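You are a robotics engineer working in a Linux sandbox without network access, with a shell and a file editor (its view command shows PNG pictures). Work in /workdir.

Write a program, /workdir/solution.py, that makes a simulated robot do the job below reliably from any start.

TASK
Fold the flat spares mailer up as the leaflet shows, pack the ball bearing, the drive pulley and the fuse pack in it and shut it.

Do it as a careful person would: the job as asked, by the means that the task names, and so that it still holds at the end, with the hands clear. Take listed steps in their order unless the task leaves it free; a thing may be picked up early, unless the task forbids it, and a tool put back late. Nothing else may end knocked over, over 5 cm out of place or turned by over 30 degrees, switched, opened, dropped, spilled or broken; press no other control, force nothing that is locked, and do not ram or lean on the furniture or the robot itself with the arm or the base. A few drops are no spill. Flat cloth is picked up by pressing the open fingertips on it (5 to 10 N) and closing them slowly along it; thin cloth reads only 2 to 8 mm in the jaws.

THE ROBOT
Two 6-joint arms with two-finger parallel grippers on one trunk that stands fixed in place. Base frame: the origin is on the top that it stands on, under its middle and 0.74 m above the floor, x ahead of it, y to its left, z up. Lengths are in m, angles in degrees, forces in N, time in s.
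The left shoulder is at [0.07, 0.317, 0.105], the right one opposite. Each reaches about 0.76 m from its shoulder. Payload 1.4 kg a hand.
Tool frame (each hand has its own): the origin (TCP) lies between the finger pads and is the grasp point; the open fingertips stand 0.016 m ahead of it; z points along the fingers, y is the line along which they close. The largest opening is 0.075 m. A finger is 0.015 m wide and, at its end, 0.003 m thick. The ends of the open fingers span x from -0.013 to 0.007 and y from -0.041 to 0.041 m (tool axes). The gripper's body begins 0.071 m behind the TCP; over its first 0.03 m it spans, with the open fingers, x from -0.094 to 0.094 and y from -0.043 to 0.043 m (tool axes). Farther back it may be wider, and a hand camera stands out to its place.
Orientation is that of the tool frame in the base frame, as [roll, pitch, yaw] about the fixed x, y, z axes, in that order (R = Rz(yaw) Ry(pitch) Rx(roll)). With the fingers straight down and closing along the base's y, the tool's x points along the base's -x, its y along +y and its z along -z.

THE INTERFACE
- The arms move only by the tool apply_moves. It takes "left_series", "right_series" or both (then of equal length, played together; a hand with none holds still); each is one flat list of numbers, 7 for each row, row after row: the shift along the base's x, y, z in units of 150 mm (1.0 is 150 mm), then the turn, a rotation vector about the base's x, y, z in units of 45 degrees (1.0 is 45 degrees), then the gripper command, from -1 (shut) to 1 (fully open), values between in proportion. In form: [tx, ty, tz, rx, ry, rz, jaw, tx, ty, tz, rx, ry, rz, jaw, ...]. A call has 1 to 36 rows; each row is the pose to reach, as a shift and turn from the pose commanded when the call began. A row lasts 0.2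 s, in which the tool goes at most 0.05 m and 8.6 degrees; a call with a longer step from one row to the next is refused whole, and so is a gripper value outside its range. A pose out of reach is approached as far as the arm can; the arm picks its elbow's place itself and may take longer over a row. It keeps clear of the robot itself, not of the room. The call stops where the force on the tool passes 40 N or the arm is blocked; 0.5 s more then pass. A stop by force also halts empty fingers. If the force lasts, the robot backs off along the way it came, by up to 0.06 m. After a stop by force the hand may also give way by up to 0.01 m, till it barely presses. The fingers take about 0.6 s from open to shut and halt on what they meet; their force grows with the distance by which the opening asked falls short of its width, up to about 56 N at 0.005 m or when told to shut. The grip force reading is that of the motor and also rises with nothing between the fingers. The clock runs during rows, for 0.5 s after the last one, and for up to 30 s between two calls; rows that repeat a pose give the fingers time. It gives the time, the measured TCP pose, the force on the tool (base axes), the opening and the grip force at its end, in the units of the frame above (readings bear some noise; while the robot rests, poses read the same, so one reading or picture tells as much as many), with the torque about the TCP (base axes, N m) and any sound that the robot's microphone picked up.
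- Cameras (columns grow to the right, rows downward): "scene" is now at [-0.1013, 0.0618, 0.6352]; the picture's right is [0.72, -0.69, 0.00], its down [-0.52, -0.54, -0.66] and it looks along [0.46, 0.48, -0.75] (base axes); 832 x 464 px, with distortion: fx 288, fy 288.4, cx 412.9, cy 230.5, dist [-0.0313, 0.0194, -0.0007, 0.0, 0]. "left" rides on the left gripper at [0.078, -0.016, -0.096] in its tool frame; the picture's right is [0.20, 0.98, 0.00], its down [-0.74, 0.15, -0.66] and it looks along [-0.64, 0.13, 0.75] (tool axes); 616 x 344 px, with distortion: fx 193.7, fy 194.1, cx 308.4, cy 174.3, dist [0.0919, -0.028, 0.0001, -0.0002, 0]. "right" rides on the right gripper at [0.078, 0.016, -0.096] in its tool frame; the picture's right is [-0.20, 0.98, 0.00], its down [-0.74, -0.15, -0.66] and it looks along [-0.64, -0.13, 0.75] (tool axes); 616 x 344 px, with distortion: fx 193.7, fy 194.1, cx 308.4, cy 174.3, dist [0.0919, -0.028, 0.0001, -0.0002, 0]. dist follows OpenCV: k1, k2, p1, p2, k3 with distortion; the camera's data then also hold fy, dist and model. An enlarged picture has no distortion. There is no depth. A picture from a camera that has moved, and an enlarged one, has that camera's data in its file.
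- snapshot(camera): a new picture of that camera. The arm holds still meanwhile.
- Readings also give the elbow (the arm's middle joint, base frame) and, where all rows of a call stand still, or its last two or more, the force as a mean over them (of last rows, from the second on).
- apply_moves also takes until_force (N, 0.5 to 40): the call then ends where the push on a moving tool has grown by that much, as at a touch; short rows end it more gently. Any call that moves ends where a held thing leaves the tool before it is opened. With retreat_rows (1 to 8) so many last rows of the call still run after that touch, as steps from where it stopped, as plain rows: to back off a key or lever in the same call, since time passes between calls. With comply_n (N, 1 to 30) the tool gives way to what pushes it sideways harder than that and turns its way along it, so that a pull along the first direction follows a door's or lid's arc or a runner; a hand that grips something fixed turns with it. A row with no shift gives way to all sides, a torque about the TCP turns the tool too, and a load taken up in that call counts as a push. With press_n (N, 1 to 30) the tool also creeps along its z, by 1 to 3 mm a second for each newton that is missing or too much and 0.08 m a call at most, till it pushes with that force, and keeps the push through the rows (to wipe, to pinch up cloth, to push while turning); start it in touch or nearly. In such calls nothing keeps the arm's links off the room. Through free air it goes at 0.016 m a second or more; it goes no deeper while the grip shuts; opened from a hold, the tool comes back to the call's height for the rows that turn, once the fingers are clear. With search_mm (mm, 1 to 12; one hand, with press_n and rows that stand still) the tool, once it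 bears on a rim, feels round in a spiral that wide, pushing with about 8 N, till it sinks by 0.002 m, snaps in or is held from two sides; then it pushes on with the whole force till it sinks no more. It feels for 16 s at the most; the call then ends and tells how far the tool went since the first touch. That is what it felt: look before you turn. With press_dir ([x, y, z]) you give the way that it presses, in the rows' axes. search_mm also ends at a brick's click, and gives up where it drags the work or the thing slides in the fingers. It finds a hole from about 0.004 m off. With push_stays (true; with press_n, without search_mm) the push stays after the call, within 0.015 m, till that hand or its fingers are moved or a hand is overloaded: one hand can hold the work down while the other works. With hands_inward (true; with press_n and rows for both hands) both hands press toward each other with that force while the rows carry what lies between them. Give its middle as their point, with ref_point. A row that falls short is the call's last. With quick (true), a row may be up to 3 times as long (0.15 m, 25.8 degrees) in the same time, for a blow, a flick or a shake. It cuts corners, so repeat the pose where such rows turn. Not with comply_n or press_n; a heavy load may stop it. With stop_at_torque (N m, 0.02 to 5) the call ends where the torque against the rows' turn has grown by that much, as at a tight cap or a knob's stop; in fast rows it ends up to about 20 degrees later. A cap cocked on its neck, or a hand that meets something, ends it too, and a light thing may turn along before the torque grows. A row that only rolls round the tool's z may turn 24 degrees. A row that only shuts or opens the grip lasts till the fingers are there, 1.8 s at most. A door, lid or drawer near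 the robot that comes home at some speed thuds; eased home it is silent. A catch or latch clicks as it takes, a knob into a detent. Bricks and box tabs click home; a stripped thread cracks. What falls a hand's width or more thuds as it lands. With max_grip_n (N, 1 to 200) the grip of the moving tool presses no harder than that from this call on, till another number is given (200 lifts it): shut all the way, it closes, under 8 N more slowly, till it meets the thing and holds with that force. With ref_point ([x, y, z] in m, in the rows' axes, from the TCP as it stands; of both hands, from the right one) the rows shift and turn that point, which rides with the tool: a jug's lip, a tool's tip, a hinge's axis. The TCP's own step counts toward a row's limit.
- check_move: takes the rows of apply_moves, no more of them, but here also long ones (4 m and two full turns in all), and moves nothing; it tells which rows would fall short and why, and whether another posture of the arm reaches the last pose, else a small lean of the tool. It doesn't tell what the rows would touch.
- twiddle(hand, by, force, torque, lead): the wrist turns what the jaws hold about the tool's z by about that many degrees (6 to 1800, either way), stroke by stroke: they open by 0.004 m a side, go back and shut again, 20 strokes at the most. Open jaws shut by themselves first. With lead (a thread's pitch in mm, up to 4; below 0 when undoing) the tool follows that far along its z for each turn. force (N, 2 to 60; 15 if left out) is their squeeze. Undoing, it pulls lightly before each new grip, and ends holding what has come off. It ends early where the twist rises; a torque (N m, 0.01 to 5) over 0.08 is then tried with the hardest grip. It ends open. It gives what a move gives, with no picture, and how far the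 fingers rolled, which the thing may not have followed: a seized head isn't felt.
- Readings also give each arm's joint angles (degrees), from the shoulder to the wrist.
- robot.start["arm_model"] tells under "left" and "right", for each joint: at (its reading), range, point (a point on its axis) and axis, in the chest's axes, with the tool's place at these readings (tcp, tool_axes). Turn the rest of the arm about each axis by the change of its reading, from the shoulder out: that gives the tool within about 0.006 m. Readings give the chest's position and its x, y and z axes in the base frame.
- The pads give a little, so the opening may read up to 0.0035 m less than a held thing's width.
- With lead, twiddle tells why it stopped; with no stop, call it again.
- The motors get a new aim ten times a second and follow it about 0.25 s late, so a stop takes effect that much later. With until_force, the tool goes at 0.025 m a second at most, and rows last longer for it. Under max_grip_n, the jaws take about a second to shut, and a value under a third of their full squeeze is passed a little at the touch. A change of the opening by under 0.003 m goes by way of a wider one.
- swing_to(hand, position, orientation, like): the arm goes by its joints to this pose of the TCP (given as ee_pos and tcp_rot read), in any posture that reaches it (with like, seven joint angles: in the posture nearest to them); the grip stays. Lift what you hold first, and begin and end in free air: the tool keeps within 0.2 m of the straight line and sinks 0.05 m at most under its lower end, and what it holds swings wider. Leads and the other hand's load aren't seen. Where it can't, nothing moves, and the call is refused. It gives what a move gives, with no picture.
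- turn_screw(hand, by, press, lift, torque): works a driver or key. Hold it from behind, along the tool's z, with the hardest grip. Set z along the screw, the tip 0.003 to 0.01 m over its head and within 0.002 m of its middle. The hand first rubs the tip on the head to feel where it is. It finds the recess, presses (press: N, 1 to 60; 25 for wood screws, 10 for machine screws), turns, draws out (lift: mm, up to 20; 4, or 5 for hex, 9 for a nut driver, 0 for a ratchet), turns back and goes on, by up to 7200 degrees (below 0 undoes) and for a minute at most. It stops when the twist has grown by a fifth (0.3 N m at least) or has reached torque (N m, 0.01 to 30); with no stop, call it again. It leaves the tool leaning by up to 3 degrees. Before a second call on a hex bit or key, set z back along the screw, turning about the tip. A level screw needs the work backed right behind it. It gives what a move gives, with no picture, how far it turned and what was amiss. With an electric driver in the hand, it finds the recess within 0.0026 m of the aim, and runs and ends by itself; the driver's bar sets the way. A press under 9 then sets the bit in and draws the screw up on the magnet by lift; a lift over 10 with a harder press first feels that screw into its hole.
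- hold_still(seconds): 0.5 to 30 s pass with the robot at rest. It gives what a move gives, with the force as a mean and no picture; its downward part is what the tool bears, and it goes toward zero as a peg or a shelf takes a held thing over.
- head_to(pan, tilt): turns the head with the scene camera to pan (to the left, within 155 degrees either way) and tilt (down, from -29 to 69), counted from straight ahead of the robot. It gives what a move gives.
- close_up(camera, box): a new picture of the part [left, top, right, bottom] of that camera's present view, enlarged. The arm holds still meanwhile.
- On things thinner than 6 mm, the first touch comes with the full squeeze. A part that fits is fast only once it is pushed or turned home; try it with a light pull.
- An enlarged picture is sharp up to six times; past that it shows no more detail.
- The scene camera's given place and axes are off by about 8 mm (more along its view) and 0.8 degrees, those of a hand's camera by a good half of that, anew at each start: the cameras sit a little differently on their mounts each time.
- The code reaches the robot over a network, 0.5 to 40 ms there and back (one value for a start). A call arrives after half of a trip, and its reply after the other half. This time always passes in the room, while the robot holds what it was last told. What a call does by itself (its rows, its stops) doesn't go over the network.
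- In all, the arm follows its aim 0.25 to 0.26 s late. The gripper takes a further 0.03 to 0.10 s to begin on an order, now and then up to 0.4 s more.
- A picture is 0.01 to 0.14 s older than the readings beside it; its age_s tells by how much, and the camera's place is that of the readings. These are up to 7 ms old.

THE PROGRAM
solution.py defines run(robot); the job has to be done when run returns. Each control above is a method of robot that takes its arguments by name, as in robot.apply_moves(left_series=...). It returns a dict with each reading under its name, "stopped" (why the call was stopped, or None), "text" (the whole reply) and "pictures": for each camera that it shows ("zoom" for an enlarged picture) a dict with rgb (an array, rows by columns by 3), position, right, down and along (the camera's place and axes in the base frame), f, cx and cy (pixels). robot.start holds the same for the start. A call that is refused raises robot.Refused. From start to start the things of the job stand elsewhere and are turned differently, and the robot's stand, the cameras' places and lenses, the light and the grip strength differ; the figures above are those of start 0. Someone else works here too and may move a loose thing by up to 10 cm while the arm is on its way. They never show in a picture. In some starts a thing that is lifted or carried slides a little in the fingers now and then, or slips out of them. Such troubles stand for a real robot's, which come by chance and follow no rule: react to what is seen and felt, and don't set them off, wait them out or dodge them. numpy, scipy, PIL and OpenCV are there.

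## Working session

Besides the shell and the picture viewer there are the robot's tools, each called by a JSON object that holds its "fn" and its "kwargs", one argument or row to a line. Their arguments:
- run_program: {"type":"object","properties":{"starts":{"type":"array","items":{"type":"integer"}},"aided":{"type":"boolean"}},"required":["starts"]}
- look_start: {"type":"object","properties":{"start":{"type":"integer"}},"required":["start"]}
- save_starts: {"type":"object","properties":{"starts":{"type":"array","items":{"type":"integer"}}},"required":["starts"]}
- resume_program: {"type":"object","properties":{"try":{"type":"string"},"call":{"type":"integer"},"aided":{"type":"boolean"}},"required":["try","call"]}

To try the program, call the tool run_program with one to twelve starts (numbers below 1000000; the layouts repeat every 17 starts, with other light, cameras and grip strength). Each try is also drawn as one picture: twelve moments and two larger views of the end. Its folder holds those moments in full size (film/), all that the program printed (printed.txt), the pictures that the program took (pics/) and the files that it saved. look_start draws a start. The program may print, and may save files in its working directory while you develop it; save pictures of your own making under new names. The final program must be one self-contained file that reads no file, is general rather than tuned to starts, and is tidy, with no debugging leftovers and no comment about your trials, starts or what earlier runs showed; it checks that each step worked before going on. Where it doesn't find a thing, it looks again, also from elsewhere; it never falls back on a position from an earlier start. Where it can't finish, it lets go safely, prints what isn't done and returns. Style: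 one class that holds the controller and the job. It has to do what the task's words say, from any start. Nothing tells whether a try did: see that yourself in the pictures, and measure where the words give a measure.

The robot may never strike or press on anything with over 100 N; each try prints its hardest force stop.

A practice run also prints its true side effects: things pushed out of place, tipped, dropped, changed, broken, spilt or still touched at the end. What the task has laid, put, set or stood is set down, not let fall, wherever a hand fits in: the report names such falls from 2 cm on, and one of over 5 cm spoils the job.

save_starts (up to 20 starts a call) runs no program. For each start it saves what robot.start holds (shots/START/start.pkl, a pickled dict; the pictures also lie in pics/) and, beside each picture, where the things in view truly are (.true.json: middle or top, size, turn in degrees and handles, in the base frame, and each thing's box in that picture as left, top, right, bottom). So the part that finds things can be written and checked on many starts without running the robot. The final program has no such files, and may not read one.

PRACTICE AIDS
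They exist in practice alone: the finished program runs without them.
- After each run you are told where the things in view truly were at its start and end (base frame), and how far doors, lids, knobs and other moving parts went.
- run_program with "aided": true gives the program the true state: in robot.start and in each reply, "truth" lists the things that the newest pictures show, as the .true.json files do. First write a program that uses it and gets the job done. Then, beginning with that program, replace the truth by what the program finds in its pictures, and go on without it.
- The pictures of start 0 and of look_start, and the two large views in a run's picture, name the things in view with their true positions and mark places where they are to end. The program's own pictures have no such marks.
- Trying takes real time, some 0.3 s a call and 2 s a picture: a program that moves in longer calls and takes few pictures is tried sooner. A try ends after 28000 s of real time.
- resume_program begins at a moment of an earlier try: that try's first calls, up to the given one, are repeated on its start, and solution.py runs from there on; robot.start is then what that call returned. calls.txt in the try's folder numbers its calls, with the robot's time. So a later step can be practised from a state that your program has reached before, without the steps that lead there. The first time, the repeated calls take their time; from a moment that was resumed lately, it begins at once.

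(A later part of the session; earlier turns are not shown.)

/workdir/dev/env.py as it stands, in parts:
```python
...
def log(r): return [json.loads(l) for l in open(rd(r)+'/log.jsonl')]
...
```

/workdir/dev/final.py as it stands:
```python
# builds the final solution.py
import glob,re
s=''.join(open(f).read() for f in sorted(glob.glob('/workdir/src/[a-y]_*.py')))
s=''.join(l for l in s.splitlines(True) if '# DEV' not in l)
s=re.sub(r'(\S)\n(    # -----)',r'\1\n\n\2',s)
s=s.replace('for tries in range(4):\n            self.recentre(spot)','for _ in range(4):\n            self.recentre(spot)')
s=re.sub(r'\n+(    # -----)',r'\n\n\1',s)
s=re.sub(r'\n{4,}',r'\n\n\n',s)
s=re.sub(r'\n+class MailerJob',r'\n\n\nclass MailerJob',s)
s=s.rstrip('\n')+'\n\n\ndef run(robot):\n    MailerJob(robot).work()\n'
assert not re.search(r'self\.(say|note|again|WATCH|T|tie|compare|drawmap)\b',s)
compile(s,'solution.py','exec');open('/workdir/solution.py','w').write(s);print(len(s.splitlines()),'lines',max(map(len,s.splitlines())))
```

```bash
cd /workdir; python3 - <<'EOF'
exec(open('/workdir/dev/env.py').read())
for l in log('123'):
    if (42<l['n']<48 or 63<l['n']<73) and 'clock' in l['r']:
        r=l['r'];print(l['n'],l['c'],r['clock'],r['right_ee_pos'],r['right_tcp_rot'],r['right_force'],r['right_opening'],r['right_joint angles'],l['T']['drive pulley']['centre'],l['T']['drive pulley'].get('tilt'),r['stopped'])
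EOF
grep -n "def send" -A50 src/b_ctrl.py | cut -d- -f2-; cmp solution.py /tmp/solution_121.py
```

```text
43 apply_moves 51.9 [0.3386, -0.5426, 0.047] [-177.8, 23.6, -120.0] [-1.2, 0.9, -3.2] 0.0749 [-45.2, 24.3, 0.0, 92.0, 68.0, 66.7, -105.7] [0.343, -0.527, 0.009] 0 None
45 apply_moves 53.4 [0.3377, -0.5409, 0.0212] [-177.7, 23.8, -119.9] [-1.8, -0.8, 4.3] 0.0749 [-45.2, 25.4, 0.0, 96.5, 62.4, 66.5, -105.7] [0.343, -0.527, 0.009] 0 None
46 apply_moves 56.5 [0.3358, -0.5377, 0.0208] [-178.7, 24.0, -120.6] [-1.8, -0.3, 5.7] 0.0429 [-45.1, 25.4, 0.0, 96.7, 62.9, 66.4, -105.3] [0.34, -0.525, 0.009] 0 None
47 apply_moves 57.9 [0.3394, -0.5402, 0.0512] [-177.8, 23.9, -120.1] [-0.6, 0.3, -3.3] 0.0429 [-45.0, 23.8, 0.0, 91.7, 68.6, 66.4, -105.3] [0.344, -0.528, 0.038] 1 None
66 apply_moves 64.4 [0.0269, -0.5617, 0.0594] [-178.0, 25.5, 119.6] [-1.2, -5.1, 0.7] 0.0429 [-100.7, -12.0, 0.0, 130.9, 39.9, 75.4, -37.2] [0.043, -0.548, 0.041] 2 None
68 apply_moves 66.8 [0.0352, -0.5754, 0.0269] [-177.8, 26.2, 119.8] [-2.6, 1.6, 13.8] 0.0429 [-98.5, -7.2, 0.0, 135.1, 29.7, 75.9, -35.0] [0.05, -0.562, 0.01] 2 None
69 apply_moves 71.0 [0.0363, -0.5776, 0.0961] [-177.2, 26.8, 120.2] [-1.8, 0.0, -3.3] 0.053 [-98.2, -11.9, 0.0, 122.8, 45.8, 76.0, -34.8] [0.051, -0.562, 0.009] 0 None
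70 apply_moves 75.6 [0.2492, -0.3063, 0.1177] [-179.8, 1.7, 179.4] [-3.6, -1.3, -2.3] 0.053 [-1.5, -10.0, 0.0, 115.1, 73.2, 90.2, -0.9] [0.051, -0.562, 0.009] 0 None
71 apply_moves 77.1 [0.2486, -0.3061, 0.1182] [-179.4, 1.5, 179.4] [-3.7, -0.2, -2.2] 0.0749 [-1.2, -10.0, 0.0, 115.0, 73.5, 90.6, -0.7] [0.051, -0.562, 0.009] 0 None
190:    def send(self, rows):
        """Plays rows of joint commands and jaw openings, splitting those that are too long."""
        fine, last = [], {hand: self.command[hand] for hand in rows}
        for row in zip(*rows.values()):
            steps = [between(tcp_pose(hand, last[hand]), tcp_pose(hand, q)) for hand, (q, _) in zip(rows, row)]
            parts = 1 + int(max(max(norm(step[:3]) / 48, norm(step[3:]) / 8.3) for step in steps))
            fine += [{hand: (last[hand] + (q - last[hand]) * (i + 1) / parts, jaw)
                      for hand, (q, jaw) in zip(rows, row)} for i in range(parts)]
            last = {hand: q for hand, (q, _) in zip(rows, row)}
        while fine:
            batch = fine[:36]
            reply = self.call('apply_moves', **{hand + '_series': self.series(hand, [row[hand] for row in batch])
                                                for hand in batch[0]})
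            self.command.update({hand: q for hand, (q, _) in batch[-1].items()})
            gave_way = re.search(r'row (\d+).*held thing left', reply['stopped'] or '')
            if gave_way and not self.carrying:
                return self.take_up(fine[int(gave_way[1]) - 1:])
            if reply['stopped'] or 'out of reach' in reply['text']:
                self.adopt_reading()
                raise Failed(reply['stopped'] or 'a hand fell short of its path')
            fine = fine[36:]

    def take_up(self, left_over):
        """Card that yields between the fingers ends a call too; this plays the rest of its rows."""
        rows = {}
        for hand in HANDS:
            standing, opening = (self.command[hand], self.jaw[hand]), self.opening(hand)
            # A small change of the opening would go by way of a wide one, and let the card spring out.
            rows[hand] = [(q, opening if jaw and abs(jaw - opening) < 3.2 else jaw)
                          for q, jaw in (row.get(hand, standing) for row in left_over)]
        self.command, self.adrift = {hand: self.joints(hand) for hand in HANDS}, set(HANDS)
        self.send(rows)

    def settle(self, *hands, within=0.8):
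        """Trims hands in free air onto their aim, learning how far each joint lags."""
        for _ in range(3):
            rows = {}
            for hand in hands:
                q = self.joints(hand)
                miss = self.aim[hand] + JOINT_PLAY * self.way[hand] - q
                for joint in np.nonzero(abs(self.way[hand]) == 1)[0]:
                    side = int(self.way[hand][joint] > 0)
                    self.lag[hand][side, joint] += 0.15 * np.clip(miss[joint], -0.5, 0.5)
                    self.trim[hand][side, joint] += 0.85 * np.clip(miss[joint], -0.5, 0.5)
                if norm(self.tip(hand) - self.target(hand)[:3, 3]) > within:
                    self.way[hand] = np.where(abs(miss) > 0.1, np.sign(miss), self.way[hand])
                    rows[hand] = [(self.lead(hand), self.jaw[hand])] * 2
            if not rows:
                return
            self.send(rows)
```

```bash
cd /workdir; cat > solution.py <<'EOF'
def run(robot):
    print('\n'.join(l for l in robot.start['text'].split('\n') if not l.startswith(('left','chest','head'))))
EOF
```

```text
(no output)
```

{"fn": "resume_program", "kwargs": {
  "try": "122_start340006",
  "call": 68
}}

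```text
start 340006: the program ran to its end; ended at 69 s after 0 calls; force stops 1, the hardest at 40 N; side effects: none; picture: runs/124_start340006/film.png
truly, at the start (base frame, m): flat spares mailer middle [0.229, -0.296, 0.002], turned 169.0 degrees; ball bearing middle [0.02, -0.149, 0.009], turned 140.0 degrees; flat spares mailer inside top [0.228, -0.298, 0.003], turned 169.0 degrees; drive pulley middle [0.343, -0.527, 0.009], turned 26.0 degrees; fuse pack middle [0.253, -0.021, 0.009], turned -166.0 degrees; flat spares mailer left side middle [0.342, -0.318, 0.002], turned to 0.0 degrees (shut 90.0, open 0.0); flat spares mailer left front ear middle [0.36, -0.225, 0.002], turned to -0.0 degrees (shut 90.0, open 0.0); flat spares mailer left back ear middle [0.324, -0.409, 0.002], turned to 0.0 degrees (shut 90.0, open 0.0); flat spares mailer front wall middle [0.247, -0.204, 0.002], turned to -0.0 degrees (shut 90.0, open 0.0); flat spares mailer wall top middle [0.252, -0.178, 0.002], turned to -0.0 degrees (shut 90.0, open 0.0); flat spares mailer inner wall middle [0.257, -0.151, 0.002], turned to 0.0 degrees (shut 90.0, open 0.0); flat spares mailer back wall middle [0.211, -0.388, 0.002], turned to -0.0 degrees (shut 90.0, open 0.0); flat spares mailer left lid wing middle [0.297, -0.497, 0.002], turned to 0.0 degrees (shut 90.0, open 0.0); flat spares mailer lid middle [0.194, -0.474, 0.002], turned to -0.0 degrees (shut 90.0, open 0.0); flat spares mailer right side middle [0.115, -0.274, 0.002], turned to 0.0 degrees (shut 90.0, open 0.0); flat spares mailer right front ear middle [0.134, -0.181, 0.002], turned to -0.0 degrees (shut 90.0, open 0.0)
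truly, at the end (base frame, m): flat spares mailer middle [0.231, -0.298, 0.002], turned 169.0 degrees; ball bearing middle [0.02, -0.149, 0.009], turned 140.0 degrees; flat spares mailer inside top [0.231, -0.3, 0.003], turned 169.0 degrees; drive pulley middle [0.051, -0.561, 0.009], turned -93.0 degrees; fuse pack middle [0.253, -0.021, 0.009], turned -166.0 degrees; flat spares mailer right lid wing middle [0.094, -0.46, 0.002], turned to 0.0 degrees (shut 90.0, open 0.0); flat spares mailer lid flap middle [0.182, -0.558, 0.002], turned to 0.0 degrees (shut 90.0, open 0.0); flat spares mailer lid middle [0.197, -0.476, 0.002], turned to -0.0 degrees (shut 90.0, open 0.0); flat spares mailer back wall middle [0.214, -0.39, 0.002], turned to 0.0 degrees (shut 90.0, open 0.0); flat spares mailer left lid wing middle [0.3, -0.499, 0.002], turned to -0.1 degrees (shut 90.0, open 0.0); flat spares mailer right side middle [0.118, -0.277, 0.002], turned to 0.0 degrees (shut 90.0, open 0.0); parts bin middle [-0.225, -0.68, 0.038], turned 88.0 degrees; parts carton middle [-0.237, -0.68, 0.032], turned 90.0 degrees; flat spares mailer left back ear middle [0.327, -0.411, 0.002], turned to 0.0 degrees (shut 90.0, open 0.0); flat spares mailer left side middle [0.345, -0.32, 0.002], turned to 0.0 degrees (shut 90.0, open 0.0); parts bin middle [-0.225, -0.81, 0.038], turned 93.0 degrees
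truly, parts that move: flat spares mailer left side turns from 90 (shut) to 0 (open) degrees: 0 at the start, 0 to 0 on the way, 0 at the end; flat spares mailer left front ear turns from 90 (shut) to 0 (open) degrees: -0 at the start, -0 to -0 on the way, 0 at the end; flat spares mailer left back ear turns from 90 (shut) to 0 (open) degrees: 0 at the start, 0 to 0 on the way, 0 at the end; flat spares mailer front wall turns from 90 (shut) to 0 (open) degrees: -0 at the start, -0 to -0 on the way, 0 at the end; flat spares mailer wall top turns from 90 (shut) to 0 (open) degrees: -0 at the start, -0 to -0 on the way, 0 at the end; flat spares mailer inner wall turns from 90 (shut) to 0 (open) degrees: 0 at the start, 0 to 0 on the way, 0 at the end; flat spares mailer back wall turns from 90 (shut) to 0 (open) degrees: -0 at the start, -0 to -0 on the way, 0 at the end; flat spares mailer left lid wing turns from 90 (shut) to 0 (open) degrees: 0 at the start, -0.1 to 0 on the way, -0.1 at the end
clock: 68.6
right_ee_pos: [0.0357, -0.5726, 0.0244]
right_tcp_rot: [-178.1, 25.9, 119.6]
right_force: [2.5, 2.5, 2.0]
right_moment: [-0.1, 0.15, -0.07]
right_opening: 0.0515
right_grip_force: 0.0
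right_joint angles: [-98.4, -7.2, 0.0, 135.6, 29.5, 76.0, -34.8]
right_elbow: [0.0619, -0.2869, 0.3669]
right joints allow a turn about the tool's z of: [160.0, -80.0]
stops so far: 1, the hardest at 40 N
stopped in row 5 (right hand): the force on the tool passed its limit at 40 N (the readings are from after the stop); the commanded pose is now the measured one
```

```bash
cd /workdir; cp solution.py /tmp/peek.py; cp /tmp/solution_121.py solution.py; grep -n "JOINT_RANGE\|JOINT_LIM" src/a_head.py | head -4; grep -n "def lift" -A16 src/b_ctrl.py | cut -d- -f2-
```

```text
241:    def lift(self, hand, height):
        """Legs that end a hand's push and raise it to this height at least."""
        x, y, z = self.target(hand)[:3, 3]
        return [dict(force=(0, 0, 0)), dict(to=vec(x, y, max(z, height)), speed=120)]

    def home(self, hand):
        return dict(to=REST_SPOT[hand], axes=pointing(), swing=True)

    def swing_round(self, hand, **leg):
        """Swings to a pose, by way of the resting spot if the robot itself or anything else is in the direct way."""
        pose, home = self.target(hand), self.home(hand)
        direct = self.berth(hand, dict(to=pose[:3, 3], axes=pose[:3, :3]), leg) >= min(10, self.berth(hand, home, leg))
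        detour = [] if direct and self.passable(hand, [leg], self.jaw[hand]) else [*self.lift(hand, 80), home]
        self.go(hand, *detour, dict(leg, swing=True))

    def resting(self, hand):
        return norm(between(self.target(hand), frame(REST_SPOT[hand], pointing()))) < 1
```

```bash
cd /workdir; python3 dev/final.py && python3 dev/lint.py; cmp solution.py /tmp/solution_121.py && cmp solution.py runs/122_start1129/solution.py && echo "same as the tested file"; grep -n -i "DEV\b\|truth\|open(\|pickle\|imwrite\|sleep\|start [0-9]\|trial\|debug" solution.py; grep -n "^class \|^def run\|^import\|^from" solution.py; head -14 solution.py
```

```text
1924 lines 127
same as the tested file
7:import re
8:from contextlib import suppress
9:from itertools import islice, product, zip_longest
11:import cv2
12:import numpy as np
13:from scipy.ndimage import find_objects, gaussian_filter, map_coordinates, maximum_filter
14:from scipy.optimize import least_squares
15:from scipy.spatial import ConvexHull
16:from scipy.spatial.transform import Rotation
90:class Failed(Exception):
565:class MailerJob:
1923:def run(robot):
"""Folds the spares mailer, packs the three parts and shuts it.

Lengths are in mm, angles in degrees, forces in N. The box frame has its origin
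on the bench under the middle of the base panel, x to the mailer's right and
y toward the lid. A hand's pose is that of the point between its fingertips.
"""
import re
from contextlib import suppress
from itertools import islice, product, zip_longest

import cv2
import numpy as np
from scipy.ndimage import find_objects, gaussian_filter, map_coordinates, maximum_filter
from scipy.optimize import least_squares
```

{"fn": "run_program", "kwargs": {
  "starts": [70001,250007,612345,888888,431207,97531]
}}

```text
start 70001: the program ran to its end; ended at 1227 s after 516 calls; force stops 0; side effects: none; picture: runs/125_start70001/film.png
truly, at the start (base frame, m): flat spares mailer middle [0.16, 0.082, 0.002], turned -65.0 degrees; ball bearing middle [0.043, -0.106, 0.009], turned -71.0 degrees; flat spares mailer inside top [0.162, 0.083, 0.003], turned -65.0 degrees; drive pulley middle [0.002, 0.481, 0.009], turned -38.0 degrees; fuse pack middle [0.145, -0.188, 0.009], turned -38.0 degrees; flat spares mailer lid flap middle [0.399, 0.196, 0.002], turned to 0.0 degrees (shut 90.0, open 0.0); leaflet middle [0.454, -0.246, 0.133], turned -88.0 degrees; flat spares mailer left lid wing middle [0.281, 0.256, 0.002], turned to 0.0 degrees (shut 90.0, open 0.0); flat spares mailer lid middle [0.324, 0.16, 0.002], turned to -0.0 degrees (shut 90.0, open 0.0); flat spares mailer left back ear middle [0.194, 0.226, 0.002], turned to 0.0 degrees (shut 90.0, open 0.0); flat spares mailer right lid wing middle [0.371, 0.066, 0.002], turned to 0.0 degrees (shut 90.0, open 0.0); flat spares mailer back wall middle [0.244, 0.122, 0.002], turned to -0.0 degrees (shut 90.0, open 0.0); parts carton middle [0.487, 0.53, 0.032], turned -90.0 degrees; parts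 bin middle [0.475, 0.53, 0.038], turned -92.0 degrees; flat spares mailer right side middle [0.21, -0.022, 0.002], turned to 0.0 degrees (shut 90.0, open 0.0); flat spares mailer right back ear middle [0.293, 0.018, 0.002], turned to 0.0 degrees (shut 90.0, open 0.0)
truly, at the end (base frame, m): flat spares mailer middle [0.218, 0.035, 0.002], turned -81.0 degrees; ball bearing middle [0.193, 0.073, 0.012], turned -65.0 degrees; flat spares mailer inside top [0.219, 0.035, 0.003], turned -81.0 degrees; drive pulley middle [0.21, -0.008, 0.012], turned -109.0 degrees; fuse pack middle [0.249, 0.04, 0.012], turned 99.0 degrees; flat spares mailer left side middle [0.203, 0.125, 0.026], turned to 89.8 degrees (shut 90.0, open 0.0); flat spares mailer left lid wing middle [0.208, 0.122, 0.028], turned to 89.4 degrees (shut 90.0, open 0.0); flat spares mailer left back ear middle [0.272, 0.109, 0.026], turned to 89.4 degrees (shut 90.0, open 0.0); leaflet middle [0.47, -0.24, 0.133], turned -91.0 degrees; flat spares mailer back wall middle [0.287, 0.046, 0.026], turned to 87.5 degrees (shut 90.0, open 0.0); flat spares mailer lid middle [0.225, 0.036, 0.046], turned to 95.3 degrees (shut 90.0, open 0.0); flat spares mailer right side middle [0.233, -0.056, 0.026], turned to 89.8 degrees (shut 90.0, open 0.0); flat spares mailer right lid wing middle [0.237, -0.051, 0.028], turned to 89.1 degrees (shut 90.0, open 0.0); flat spares mailer wall top middle [0.152, 0.024, 0.049], turned to 91.4 degrees (shut 90.0, open 0.0); flat spares mailer lid flap middle [0.161, 0.025, 0.023], turned to 84.3 degrees (shut 90.0, open 0.0); flat spares mailer inner wall middle [0.156, 0.025, 0.026], turned to 87.8 degrees (shut 90.0, open 0.0)
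truly, parts that move: flat spares mailer lid flap turns from 90 (shut) to 0 (open) degrees: 0 at the start, -3.2 to 125.7 on the way, 84.3 at the end; flat spares mailer left lid wing turns from 90 (shut) to 0 (open) degrees: 0 at the start, 0 to 151.2 on the way, 89.4 at the end; flat spares mailer lid turns from 90 (shut) to 0 (open) degrees: -0 at the start, -1.4 to 95.4 on the way, 95.3 at the end; flat spares mailer left back ear turns from 90 (shut) to 0 (open) degrees: 0 at the start, -56.4 to 157.5 on the way, 89.4 at the end; flat spares mailer right lid wing turns from 90 (shut) to 0 (open) degrees: 0 at the start, 0 to 150.4 on the way, 89.1 at the end; flat spares mailer back wall turns from 90 (shut) to 0 (open) degrees: -0 at the start, -0.8 to 87.5 on the way, 87.5 at the end; flat spares mailer right side turns from 90 (shut) to 0 (open) degrees: 0 at the start, 0 to 158 on the way, 89.8 at the end; flat spares mailer right back ear turns from 90 (shut) to 0 (open) degrees: 0 at the start, -69.3 to 156.3 on the way, 89.4 at the end
The mailer is folded, packed and shut.

start 250007: the program ran to its end; ended at 1171 s after 536 calls; force stops 0; side effects: none; picture: runs/125_start250007/film.png
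truly, at the start (base frame, m): flat spares mailer middle [0.223, 0.298, 0.002], turned 98.0 degrees; ball bearing middle [0.293, 0.485, 0.009], turned -24.0 degrees; flat spares mailer inside top [0.222, 0.298, 0.003], turned 98.0 degrees; drive pulley middle [0.34, 0.026, 0.009], turned 76.0 degrees; fuse pack middle [0.4, 0.509, 0.009], turned 132.0 degrees; leaflet middle [0.048, 0.646, 0.133], turned 94.0 degrees; flat spares mailer right side middle [0.208, 0.412, 0.002], turned to 0.0 degrees (shut 90.0, open 0.0); flat spares mailer right front ear middle [0.302, 0.425, 0.002], turned to -0.0 degrees (shut 90.0, open 0.0); flat spares mailer right back ear middle [0.116, 0.4, 0.002], turned to 0.0 degrees (shut 90.0, open 0.0); flat spares mailer right lid wing middle [0.027, 0.377, 0.002], turned to 0.0 degrees (shut 90.0, open 0.0); flat spares mailer front wall middle [0.316, 0.31, 0.002], turned to -0.0 degrees (shut 90.0, open 0.0); flat spares mailer back wall middle [0.131, 0.285, 0.002], turned to -0.0 degrees (shut 90.0, open 0.0); flat spares mailer wall top middle [0.343, 0.314, 0.002], turned to -0.0 degrees (shut 90.0, open 0.0); flat spares mailer inner wall middle [0.369, 0.318, 0.002], turned to -0.0 degrees (shut 90.0, open 0.0); flat spares mailer lid middle [0.044, 0.274, 0.002], turned to -0.0 degrees (shut 90.0, open 0.0); flat spares mailer lid flap middle [-0.039, 0.262, 0.002], turned to 0.0 degrees (shut 90.0, open 0.0)
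truly, at the end (base frame, m): flat spares mailer middle [0.29, 0.025, 0.002], turned -92.0 degrees; ball bearing middle [0.274, 0.066, 0.012], turned -67.0 degrees; flat spares mailer inside top [0.292, 0.025, 0.003], turned -92.0 degrees; drive pulley middle [0.274, -0.011, 0.012], turned 33.0 degrees; fuse pack middle [0.322, 0.025, 0.012], turned -92.0 degrees; flat spares mailer left side middle [0.294, 0.116, 0.026], turned to 89.8 degrees (shut 90.0, open 0.0); flat spares mailer left lid wing middle [0.299, 0.111, 0.028], turned to 90.1 degrees (shut 90.0, open 0.0); flat spares mailer left front ear middle [0.227, 0.09, 0.026], turned to 89.6 degrees (shut 90.0, open 0.0); flat spares mailer left back ear middle [0.359, 0.087, 0.026], turned to 89.4 degrees (shut 90.0, open 0.0); flat spares mailer right side middle [0.287, -0.067, 0.026], turned to 89.8 degrees (shut 90.0, open 0.0); flat spares mailer right lid wing middle [0.292, -0.062, 0.028], turned to 90.1 degrees (shut 90.0, open 0.0); flat spares mailer wall top middle [0.224, 0.028, 0.05], turned to 91.0 degrees (shut 90.0, open 0.0); flat spares mailer lid middle [0.297, 0.024, 0.046], turned to 95.3 degrees (shut 90.0, open 0.0); flat spares mailer right front ear middle [0.222, -0.035, 0.026], turned to 89.6 degrees (shut 90.0, open 0.0); flat spares mailer inner wall middle [0.228, 0.027, 0.026], turned to 88.1 degrees (shut 90.0, open 0.0); flat spares mailer front wall middle [0.221, 0.028, 0.026], turned to 89.4 degrees (shut 90.0, open 0.0)
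truly, parts that move: flat spares mailer right side turns from 90 (shut) to 0 (open) degrees: 0 at the start, -0.1 to 155 on the way, 89.8 at the end; flat spares mailer right front ear turns from 90 (shut) to 0 (open) degrees: -0 at the start, -58.9 to 158 on the way, 89.6 at the end; flat spares mailer right back ear turns from 90 (shut) to 0 (open) degrees: 0 at the start, -58.9 to 156.1 on the way, 92 at the end; flat spares mailer right lid wing turns from 90 (shut) to 0 (open) degrees: 0 at the start, 0 to 152.3 on the way, 90.1 at the end; flat spares mailer front wall turns from 90 (shut) to 0 (open) degrees: -0 at the start, -0 to 90.7 on the way, 89.4 at the end; flat spares mailer back wall turns from 90 (shut) to 0 (open) degrees: -0 at the start, -0.8 to 87.6 on the way, 87.6 at the end; flat spares mailer wall top turns from 90 (shut) to 0 (open) degrees: -0 at the start, -0.1 to 93 on the way, 91 at the end; flat spares mailer inner wall turns from 90 (shut) to 0 (open) degrees: -0 at the start, -0 to 139.1 on the way, 88.1 at the end
The mailer is folded, packed and shut.

start 612345: the program ran to its end; ended at 1186 s after 539 calls; force stops 0; side effects: none; picture: runs/125_start612345/film.png
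truly, at the start (base frame, m): flat spares mailer middle [0.223, 0.298, 0.002], turned 98.0 degrees; ball bearing middle [0.293, 0.485, 0.009], turned -24.0 degrees; flat spares mailer inside top [0.222, 0.298, 0.003], turned 98.0 degrees; drive pulley middle [0.34, 0.026, 0.009], turned 76.0 degrees; fuse pack middle [0.4, 0.509, 0.009], turned 132.0 degrees; leaflet middle [0.048, 0.646, 0.133], turned 94.0 degrees; flat spares mailer right side middle [0.208, 0.412, 0.002], turned to 0.0 degrees (shut 90.0, open 0.0); flat spares mailer right front ear middle [0.302, 0.425, 0.002], turned to -0.0 degrees (shut 90.0, open 0.0); flat spares mailer right back ear middle [0.116, 0.4, 0.002], turned to 0.0 degrees (shut 90.0, open 0.0); flat spares mailer right lid wing middle [0.027, 0.377, 0.002], turned to 0.0 degrees (shut 90.0, open 0.0); flat spares mailer front wall middle [0.316, 0.31, 0.002], turned to -0.0 degrees (shut 90.0, open 0.0); flat spares mailer back wall middle [0.131, 0.285, 0.002], turned to -0.0 degrees (shut 90.0, open 0.0); flat spares mailer wall top middle [0.343, 0.314, 0.002], turned to -0.0 degrees (shut 90.0, open 0.0); flat spares mailer inner wall middle [0.369, 0.318, 0.002], turned to -0.0 degrees (shut 90.0, open 0.0); flat spares mailer lid middle [0.044, 0.274, 0.002], turned to -0.0 degrees (shut 90.0, open 0.0); flat spares mailer lid flap middle [-0.039, 0.262, 0.002], turned to 0.0 degrees (shut 90.0, open 0.0)
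truly, at the end (base frame, m): flat spares mailer middle [0.285, 0.011, 0.002], turned -94.0 degrees; ball bearing middle [0.268, 0.053, 0.012], turned -68.0 degrees; flat spares mailer inside top [0.286, 0.011, 0.003], turned -94.0 degrees; drive pulley middle [0.269, -0.025, 0.012], turned 32.0 degrees; fuse pack middle [0.316, 0.011, 0.012], turned -93.0 degrees; flat spares mailer left side middle [0.29, 0.102, 0.026], turned to 89.8 degrees (shut 90.0, open 0.0); flat spares mailer left lid wing middle [0.295, 0.097, 0.028], turned to 90.2 degrees (shut 90.0, open 0.0); flat spares mailer left front ear middle [0.223, 0.077, 0.026], turned to 89.6 degrees (shut 90.0, open 0.0); flat spares mailer right side middle [0.279, -0.08, 0.026], turned to 90.5 degrees (shut 90.0, open 0.0); flat spares mailer right lid wing middle [0.284, -0.076, 0.028], turned to 90.4 degrees (shut 90.0, open 0.0); flat spares mailer left back ear middle [0.354, 0.071, 0.026], turned to 89.4 degrees (shut 90.0, open 0.0); flat spares mailer right front ear middle [0.215, -0.047, 0.025], turned to 89.6 degrees (shut 90.0, open 0.0); flat spares mailer right back ear middle [0.346, -0.058, 0.025], turned to 89.5 degrees (shut 90.0, open 0.0); flat spares mailer wall top middle [0.219, 0.015, 0.05], turned to 91.1 degrees (shut 90.0, open 0.0); flat spares mailer lid middle [0.292, 0.01, 0.046], turned to 95.3 degrees (shut 90.0, open 0.0); flat spares mailer inner wall middle [0.222, 0.014, 0.026], turned to 88.0 degrees (shut 90.0, open 0.0)
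truly, parts that move: flat spares mailer right side turns from 90 (shut) to 0 (open) degrees: 0 at the start, 0 to 157.8 on the way, 90.5 at the end; flat spares mailer right front ear turns from 90 (shut) to 0 (open) degrees: -0 at the start, -68.8 to 158.5 on the way, 89.6 at the end; flat spares mailer right back ear turns from 90 (shut) to 0 (open) degrees: 0 at the start, -68.7 to 155.6 on the way, 89.5 at the end; flat spares mailer right lid wing turns from 90 (shut) to 0 (open) degrees: 0 at the start, 0 to 152.7 on the way, 90.4 at the end; flat spares mailer front wall turns from 90 (shut) to 0 (open) degrees: -0 at the start, -0 to 90.7 on the way, 89.4 at the end; flat spares mailer back wall turns from 90 (shut) to 0 (open) degrees: -0 at the start, -0.8 to 87.6 on the way, 87.6 at the end; flat spares mailer wall top turns from 90 (shut) to 0 (open) degrees: -0 at the start, -0.2 to 93.3 on the way, 91.1 at the end; flat spares mailer inner wall turns from 90 (shut) to 0 (open) degrees: -0 at the start, -0 to 139 on the way, 88 at the end
The mailer is folded, packed and shut.

start 888888: the program ran to its end; ended at 1168 s after 516 calls; force stops 0; side effects: none; picture: runs/125_start888888/film.png
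truly, at the start (base frame, m): flat spares mailer middle [0.214, 0.222, 0.002], turned 77.0 degrees; ball bearing middle [0.241, 0.473, 0.009], turned -59.0 degrees; flat spares mailer inside top [0.212, 0.222, 0.003], turned 77.0 degrees; drive pulley middle [0.399, 0.029, 0.009], turned 111.0 degrees; fuse pack middle [0.333, 0.463, 0.009], turned -168.0 degrees; leaflet middle [-0.007, 0.663, 0.133], turned 85.0 degrees; flat spares mailer right back ear middle [0.151, 0.355, 0.002], turned to 0.0 degrees (shut 90.0, open 0.0); flat spares mailer right lid wing middle [0.059, 0.366, 0.002], turned to 0.0 degrees (shut 90.0, open 0.0); flat spares mailer right side middle [0.241, 0.334, 0.002], turned to 0.0 degrees (shut 90.0, open 0.0); flat spares mailer right front ear middle [0.333, 0.312, 0.002], turned to -0.0 degrees (shut 90.0, open 0.0); flat spares mailer back wall middle [0.123, 0.243, 0.002], turned to -0.0 degrees (shut 90.0, open 0.0); flat spares mailer lid middle [0.038, 0.264, 0.002], turned to -0.0 degrees (shut 90.0, open 0.0); flat spares mailer left front ear middle [0.28, 0.087, 0.002], turned to -0.0 degrees (shut 90.0, open 0.0); flat spares mailer lid flap middle [-0.044, 0.283, 0.002], turned to 0.0 degrees (shut 90.0, open 0.0)
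truly, at the end (base frame, m): flat spares mailer middle [0.278, 0.009, 0.002], turned -92.0 degrees; ball bearing middle [0.262, 0.046, 0.012], turned -81.0 degrees; flat spares mailer inside top [0.279, 0.009, 0.003], turned -92.0 degrees; drive pulley middle [0.266, -0.03, 0.012], turned 50.0 degrees; fuse pack middle [0.314, 0.008, 0.012], turned 88.0 degrees; flat spares mailer left side middle [0.281, 0.1, 0.026], turned to 90.2 degrees (shut 90.0, open 0.0); flat spares mailer left lid wing middle [0.286, 0.095, 0.028], turned to 90.6 degrees (shut 90.0, open 0.0); flat spares mailer right side middle [0.274, -0.083, 0.026], turned to 89.8 degrees (shut 90.0, open 0.0); flat spares mailer right lid wing middle [0.279, -0.078, 0.028], turned to 89.9 degrees (shut 90.0, open 0.0); flat spares mailer left back ear middle [0.346, 0.071, 0.025], turned to 89.4 degrees (shut 90.0, open 0.0); flat spares mailer right front ear middle [0.209, -0.051, 0.026], turned to 89.6 degrees (shut 90.0, open 0.0); flat spares mailer right back ear middle [0.341, -0.058, 0.026], turned to 89.4 degrees (shut 90.0, open 0.0); flat spares mailer wall top middle [0.212, 0.011, 0.049], turned to 92.0 degrees (shut 90.0, open 0.0); flat spares mailer lid middle [0.285, 0.008, 0.046], turned to 95.2 degrees (shut 90.0, open 0.0); flat spares mailer inner wall middle [0.215, 0.011, 0.026], turned to 87.2 degrees (shut 90.0, open 0.0); flat spares mailer lid flap middle [0.22, 0.011, 0.024], turned to 84.4 degrees (shut 90.0, open 0.0)
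truly, parts that move: flat spares mailer right back ear turns from 90 (shut) to 0 (open) degrees: 0 at the start, -62.6 to 155.9 on the way, 89.4 at the end; flat spares mailer right lid wing turns from 90 (shut) to 0 (open) degrees: 0 at the start, 0 to 152 on the way, 89.9 at the end; flat spares mailer right side turns from 90 (shut) to 0 (open) degrees: 0 at the start, 0 to 156 on the way, 89.8 at the end; flat spares mailer right front ear turns from 90 (shut) to 0 (open) degrees: -0 at the start, -62.6 to 158.2 on the way, 89.6 at the end; flat spares mailer back wall turns from 90 (shut) to 0 (open) degrees: -0 at the start, -0.9 to 87.6 on the way, 87.6 at the end; flat spares mailer lid turns from 90 (shut) to 0 (open) degrees: -0 at the start, -1.4 to 95.4 on the way, 95.2 at the end; flat spares mailer left front ear turns from 90 (shut) to 0 (open) degrees: -0 at the start, -56.2 to 158.4 on the way, 89.6 at the end; flat spares mailer lid flap turns from 90 (shut) to 0 (open) degrees: 0 at the start, -2.9 to 125.8 on the way, 84.4 at the end
The mailer is folded, packed and shut.

start 431207: the program ran to its end; ended at 1179 s after 520 calls; force stops 0; side effects: none; picture: runs/125_start431207/film.png
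truly, at the start (base frame, m): flat spares mailer middle [0.254, 0.2, 0.002], turned 94.0 degrees; ball bearing middle [0.405, 0.453, 0.009], turned 162.0 degrees; flat spares mailer inside top [0.252, 0.199, 0.003], turned 94.0 degrees; drive pulley middle [0.432, -0.058, 0.009], turned 132.0 degrees; fuse pack middle [0.292, 0.459, 0.009], turned -107.0 degrees; leaflet middle [0.094, 0.65, 0.133], turned 77.0 degrees; flat spares mailer right side middle [0.245, 0.315, 0.002], turned to 0.0 degrees (shut 90.0, open 0.0); flat spares mailer right back ear middle [0.153, 0.308, 0.002], turned to 0.0 degrees (shut 90.0, open 0.0); flat spares mailer right front ear middle [0.34, 0.322, 0.002], turned to -0.0 degrees (shut 90.0, open 0.0); flat spares mailer right lid wing middle [0.062, 0.291, 0.002], turned to 0.0 degrees (shut 90.0, open 0.0); flat spares mailer left front ear middle [0.357, 0.091, 0.002], turned to -0.0 degrees (shut 90.0, open 0.0); flat spares mailer left side middle [0.262, 0.084, 0.002], turned to 0.0 degrees (shut 90.0, open 0.0); flat spares mailer back wall middle [0.161, 0.193, 0.002], turned to -0.0 degrees (shut 90.0, open 0.0)
truly, at the end (base frame, m): flat spares mailer middle [0.286, 0.003, 0.002], turned -96.0 degrees; ball bearing middle [0.271, 0.043, 0.012], turned -124.0 degrees; flat spares mailer inside top [0.287, 0.003, 0.003], turned -96.0 degrees; drive pulley middle [0.264, -0.037, 0.012], turned -155.0 degrees; fuse pack middle [0.321, -0.001, 0.012], turned 83.0 degrees; flat spares mailer right side middle [0.276, -0.088, 0.026], turned to 89.7 degrees (shut 90.0, open 0.0); flat spares mailer right lid wing middle [0.281, -0.084, 0.029], turned to 90.1 degrees (shut 90.0, open 0.0); flat spares mailer left side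 middle [0.296, 0.094, 0.026], turned to 89.7 degrees (shut 90.0, open 0.0); flat spares mailer left lid wing middle [0.3, 0.089, 0.029], turned to 90.1 degrees (shut 90.0, open 0.0); flat spares mailer right back ear middle [0.344, -0.068, 0.026], turned to 89.4 degrees (shut 90.0, open 0.0); flat spares mailer right front ear middle [0.213, -0.051, 0.026], turned to 89.6 degrees (shut 90.0, open 0.0); flat spares mailer left back ear middle [0.358, 0.06, 0.026], turned to 89.4 degrees (shut 90.0, open 0.0); flat spares mailer lid middle [0.293, 0.002, 0.047], turned to 94.7 degrees (shut 90.0, open 0.0); flat spares mailer wall top middle [0.22, 0.011, 0.05], turned to 90.5 degrees (shut 90.0, open 0.0); flat spares mailer back wall middle [0.355, -0.005, 0.026], turned to 87.5 degrees (shut 90.0, open 0.0); flat spares mailer lid flap middle [0.228, 0.01, 0.025], turned to 84.9 degrees (shut 90.0, open 0.0)
truly, parts that move: flat spares mailer right side turns from 90 (shut) to 0 (open) degrees: 0 at the start, 0 to 147.8 on the way, 89.7 at the end; flat spares mailer right back ear turns from 90 (shut) to 0 (open) degrees: 0 at the start, -32.5 to 156 on the way, 89.4 at the end; flat spares mailer right front ear turns from 90 (shut) to 0 (open) degrees: -0 at the start, -32.5 to 158.3 on the way, 89.6 at the end; flat spares mailer right lid wing turns from 90 (shut) to 0 (open) degrees: 0 at the start, 0 to 152.2 on the way, 90.1 at the end; flat spares mailer left front ear turns from 90 (shut) to 0 (open) degrees: -0 at the start, -68.5 to 158.2 on the way, 89.6 at the end; flat spares mailer left side turns from 90 (shut) to 0 (open) degrees: 0 at the start, -0.1 to 157.8 on the way, 89.7 at the end; flat spares mailer back wall turns from 90 (shut) to 0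 (open) degrees: -0 at the start, -0.9 to 87.5 on the way, 87.5 at the end; flat spares mailer left back ear turns from 90 (shut) to 0 (open) degrees: 0 at the start, -68.5 to 156 on the way, 89.4 at the end
The mailer is folded, packed and shut.

start 97531: the program ran to its end; ended at 1182 s after 515 calls; force stops 0; side effects: none; picture: runs/125_start97531/film.png
truly, at the start (base frame, m): flat spares mailer middle [0.254, 0.2, 0.002], turned 94.0 degrees; ball bearing middle [0.405, 0.453, 0.009], turned 162.0 degrees; flat spares mailer inside top [0.252, 0.199, 0.003], turned 94.0 degrees; drive pulley middle [0.432, -0.058, 0.009], turned 132.0 degrees; fuse pack middle [0.292, 0.459, 0.009], turned -107.0 degrees; leaflet middle [0.094, 0.65, 0.133], turned 77.0 degrees; flat spares mailer right side middle [0.245, 0.315, 0.002], turned to 0.0 degrees (shut 90.0, open 0.0); flat spares mailer right back ear middle [0.153, 0.308, 0.002], turned to 0.0 degrees (shut 90.0, open 0.0); flat spares mailer right front ear middle [0.34, 0.322, 0.002], turned to -0.0 degrees (shut 90.0, open 0.0); flat spares mailer right lid wing middle [0.062, 0.291, 0.002], turned to 0.0 degrees (shut 90.0, open 0.0); flat spares mailer left front ear middle [0.357, 0.091, 0.002], turned to -0.0 degrees (shut 90.0, open 0.0); flat spares mailer left side middle [0.262, 0.084, 0.002], turned to 0.0 degrees (shut 90.0, open 0.0); flat spares mailer back wall middle [0.161, 0.193, 0.002], turned to -0.0 degrees (shut 90.0, open 0.0)
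truly, at the end (base frame, m): flat spares mailer middle [0.284, 0.014, 0.002], turned -93.0 degrees; ball bearing middle [0.267, 0.054, 0.012], turned 40.0 degrees; flat spares mailer inside top [0.285, 0.014, 0.003], turned -93.0 degrees; drive pulley middle [0.268, -0.025, 0.012], turned -150.0 degrees; fuse pack middle [0.315, 0.013, 0.012], turned 87.0 degrees; flat spares mailer left side middle [0.288, 0.106, 0.026], turned to 89.7 degrees (shut 90.0, open 0.0); flat spares mailer left lid wing middle [0.293, 0.101, 0.028], turned to 89.9 degrees (shut 90.0, open 0.0); flat spares mailer right side middle [0.279, -0.077, 0.026], turned to 89.7 degrees (shut 90.0, open 0.0); flat spares mailer right lid wing middle [0.284, -0.073, 0.028], turned to 90.0 degrees (shut 90.0, open 0.0); flat spares mailer left front ear middle [0.221, 0.08, 0.026], turned to 89.6 degrees (shut 90.0, open 0.0); flat spares mailer right front ear middle [0.215, -0.045, 0.026], turned to 89.6 degrees (shut 90.0, open 0.0); flat spares mailer right back ear middle [0.346, -0.054, 0.026], turned to 89.4 degrees (shut 90.0, open 0.0); flat spares mailer left back ear middle [0.353, 0.075, 0.026], turned to 89.4 degrees (shut 90.0, open 0.0); flat spares mailer wall top middle [0.218, 0.017, 0.05], turned to 91.0 degrees (shut 90.0, open 0.0); flat spares mailer lid middle [0.291, 0.014, 0.047], turned to 95.0 degrees (shut 90.0, open 0.0); flat spares mailer inner wall middle [0.222, 0.017, 0.026], turned to 88.2 degrees (shut 90.0, open 0.0)
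truly, parts that move: flat spares mailer right side turns from 90 (shut) to 0 (open) degrees: 0 at the start, 0 to 151.7 on the way, 89.7 at the end; flat spares mailer right back ear turns from 90 (shut) to 0 (open) degrees: 0 at the start, -47.8 to 156.1 on the way, 89.4 at the end; flat spares mailer right front ear turns from 90 (shut) to 0 (open) degrees: -0 at the start, -47.9 to 158 on the way, 89.6 at the end; flat spares mailer right lid wing turns from 90 (shut) to 0 (open) degrees: 0 at the start, 0 to 152.1 on the way, 90 at the end; flat spares mailer left front ear turns from 90 (shut) to 0 (open) degrees: -0 at the start, -32.5 to 159 on the way, 89.6 at the end; flat spares mailer left side turns from 90 (shut) to 0 (open) degrees: 0 at the start, -0.1 to 147.7 on the way, 89.7 at the end; flat spares mailer back wall turns from 90 (shut) to 0 (open) degrees: -0 at the start, -0.9 to 87.6 on the way, 87.6 at the end; flat spares mailer left back ear turns from 90 (shut) to 0 (open) degrees: 0 at the start, -32.5 to 155.6 on the way, 89.4 at the end
The mailer is folded, packed and shut.
```

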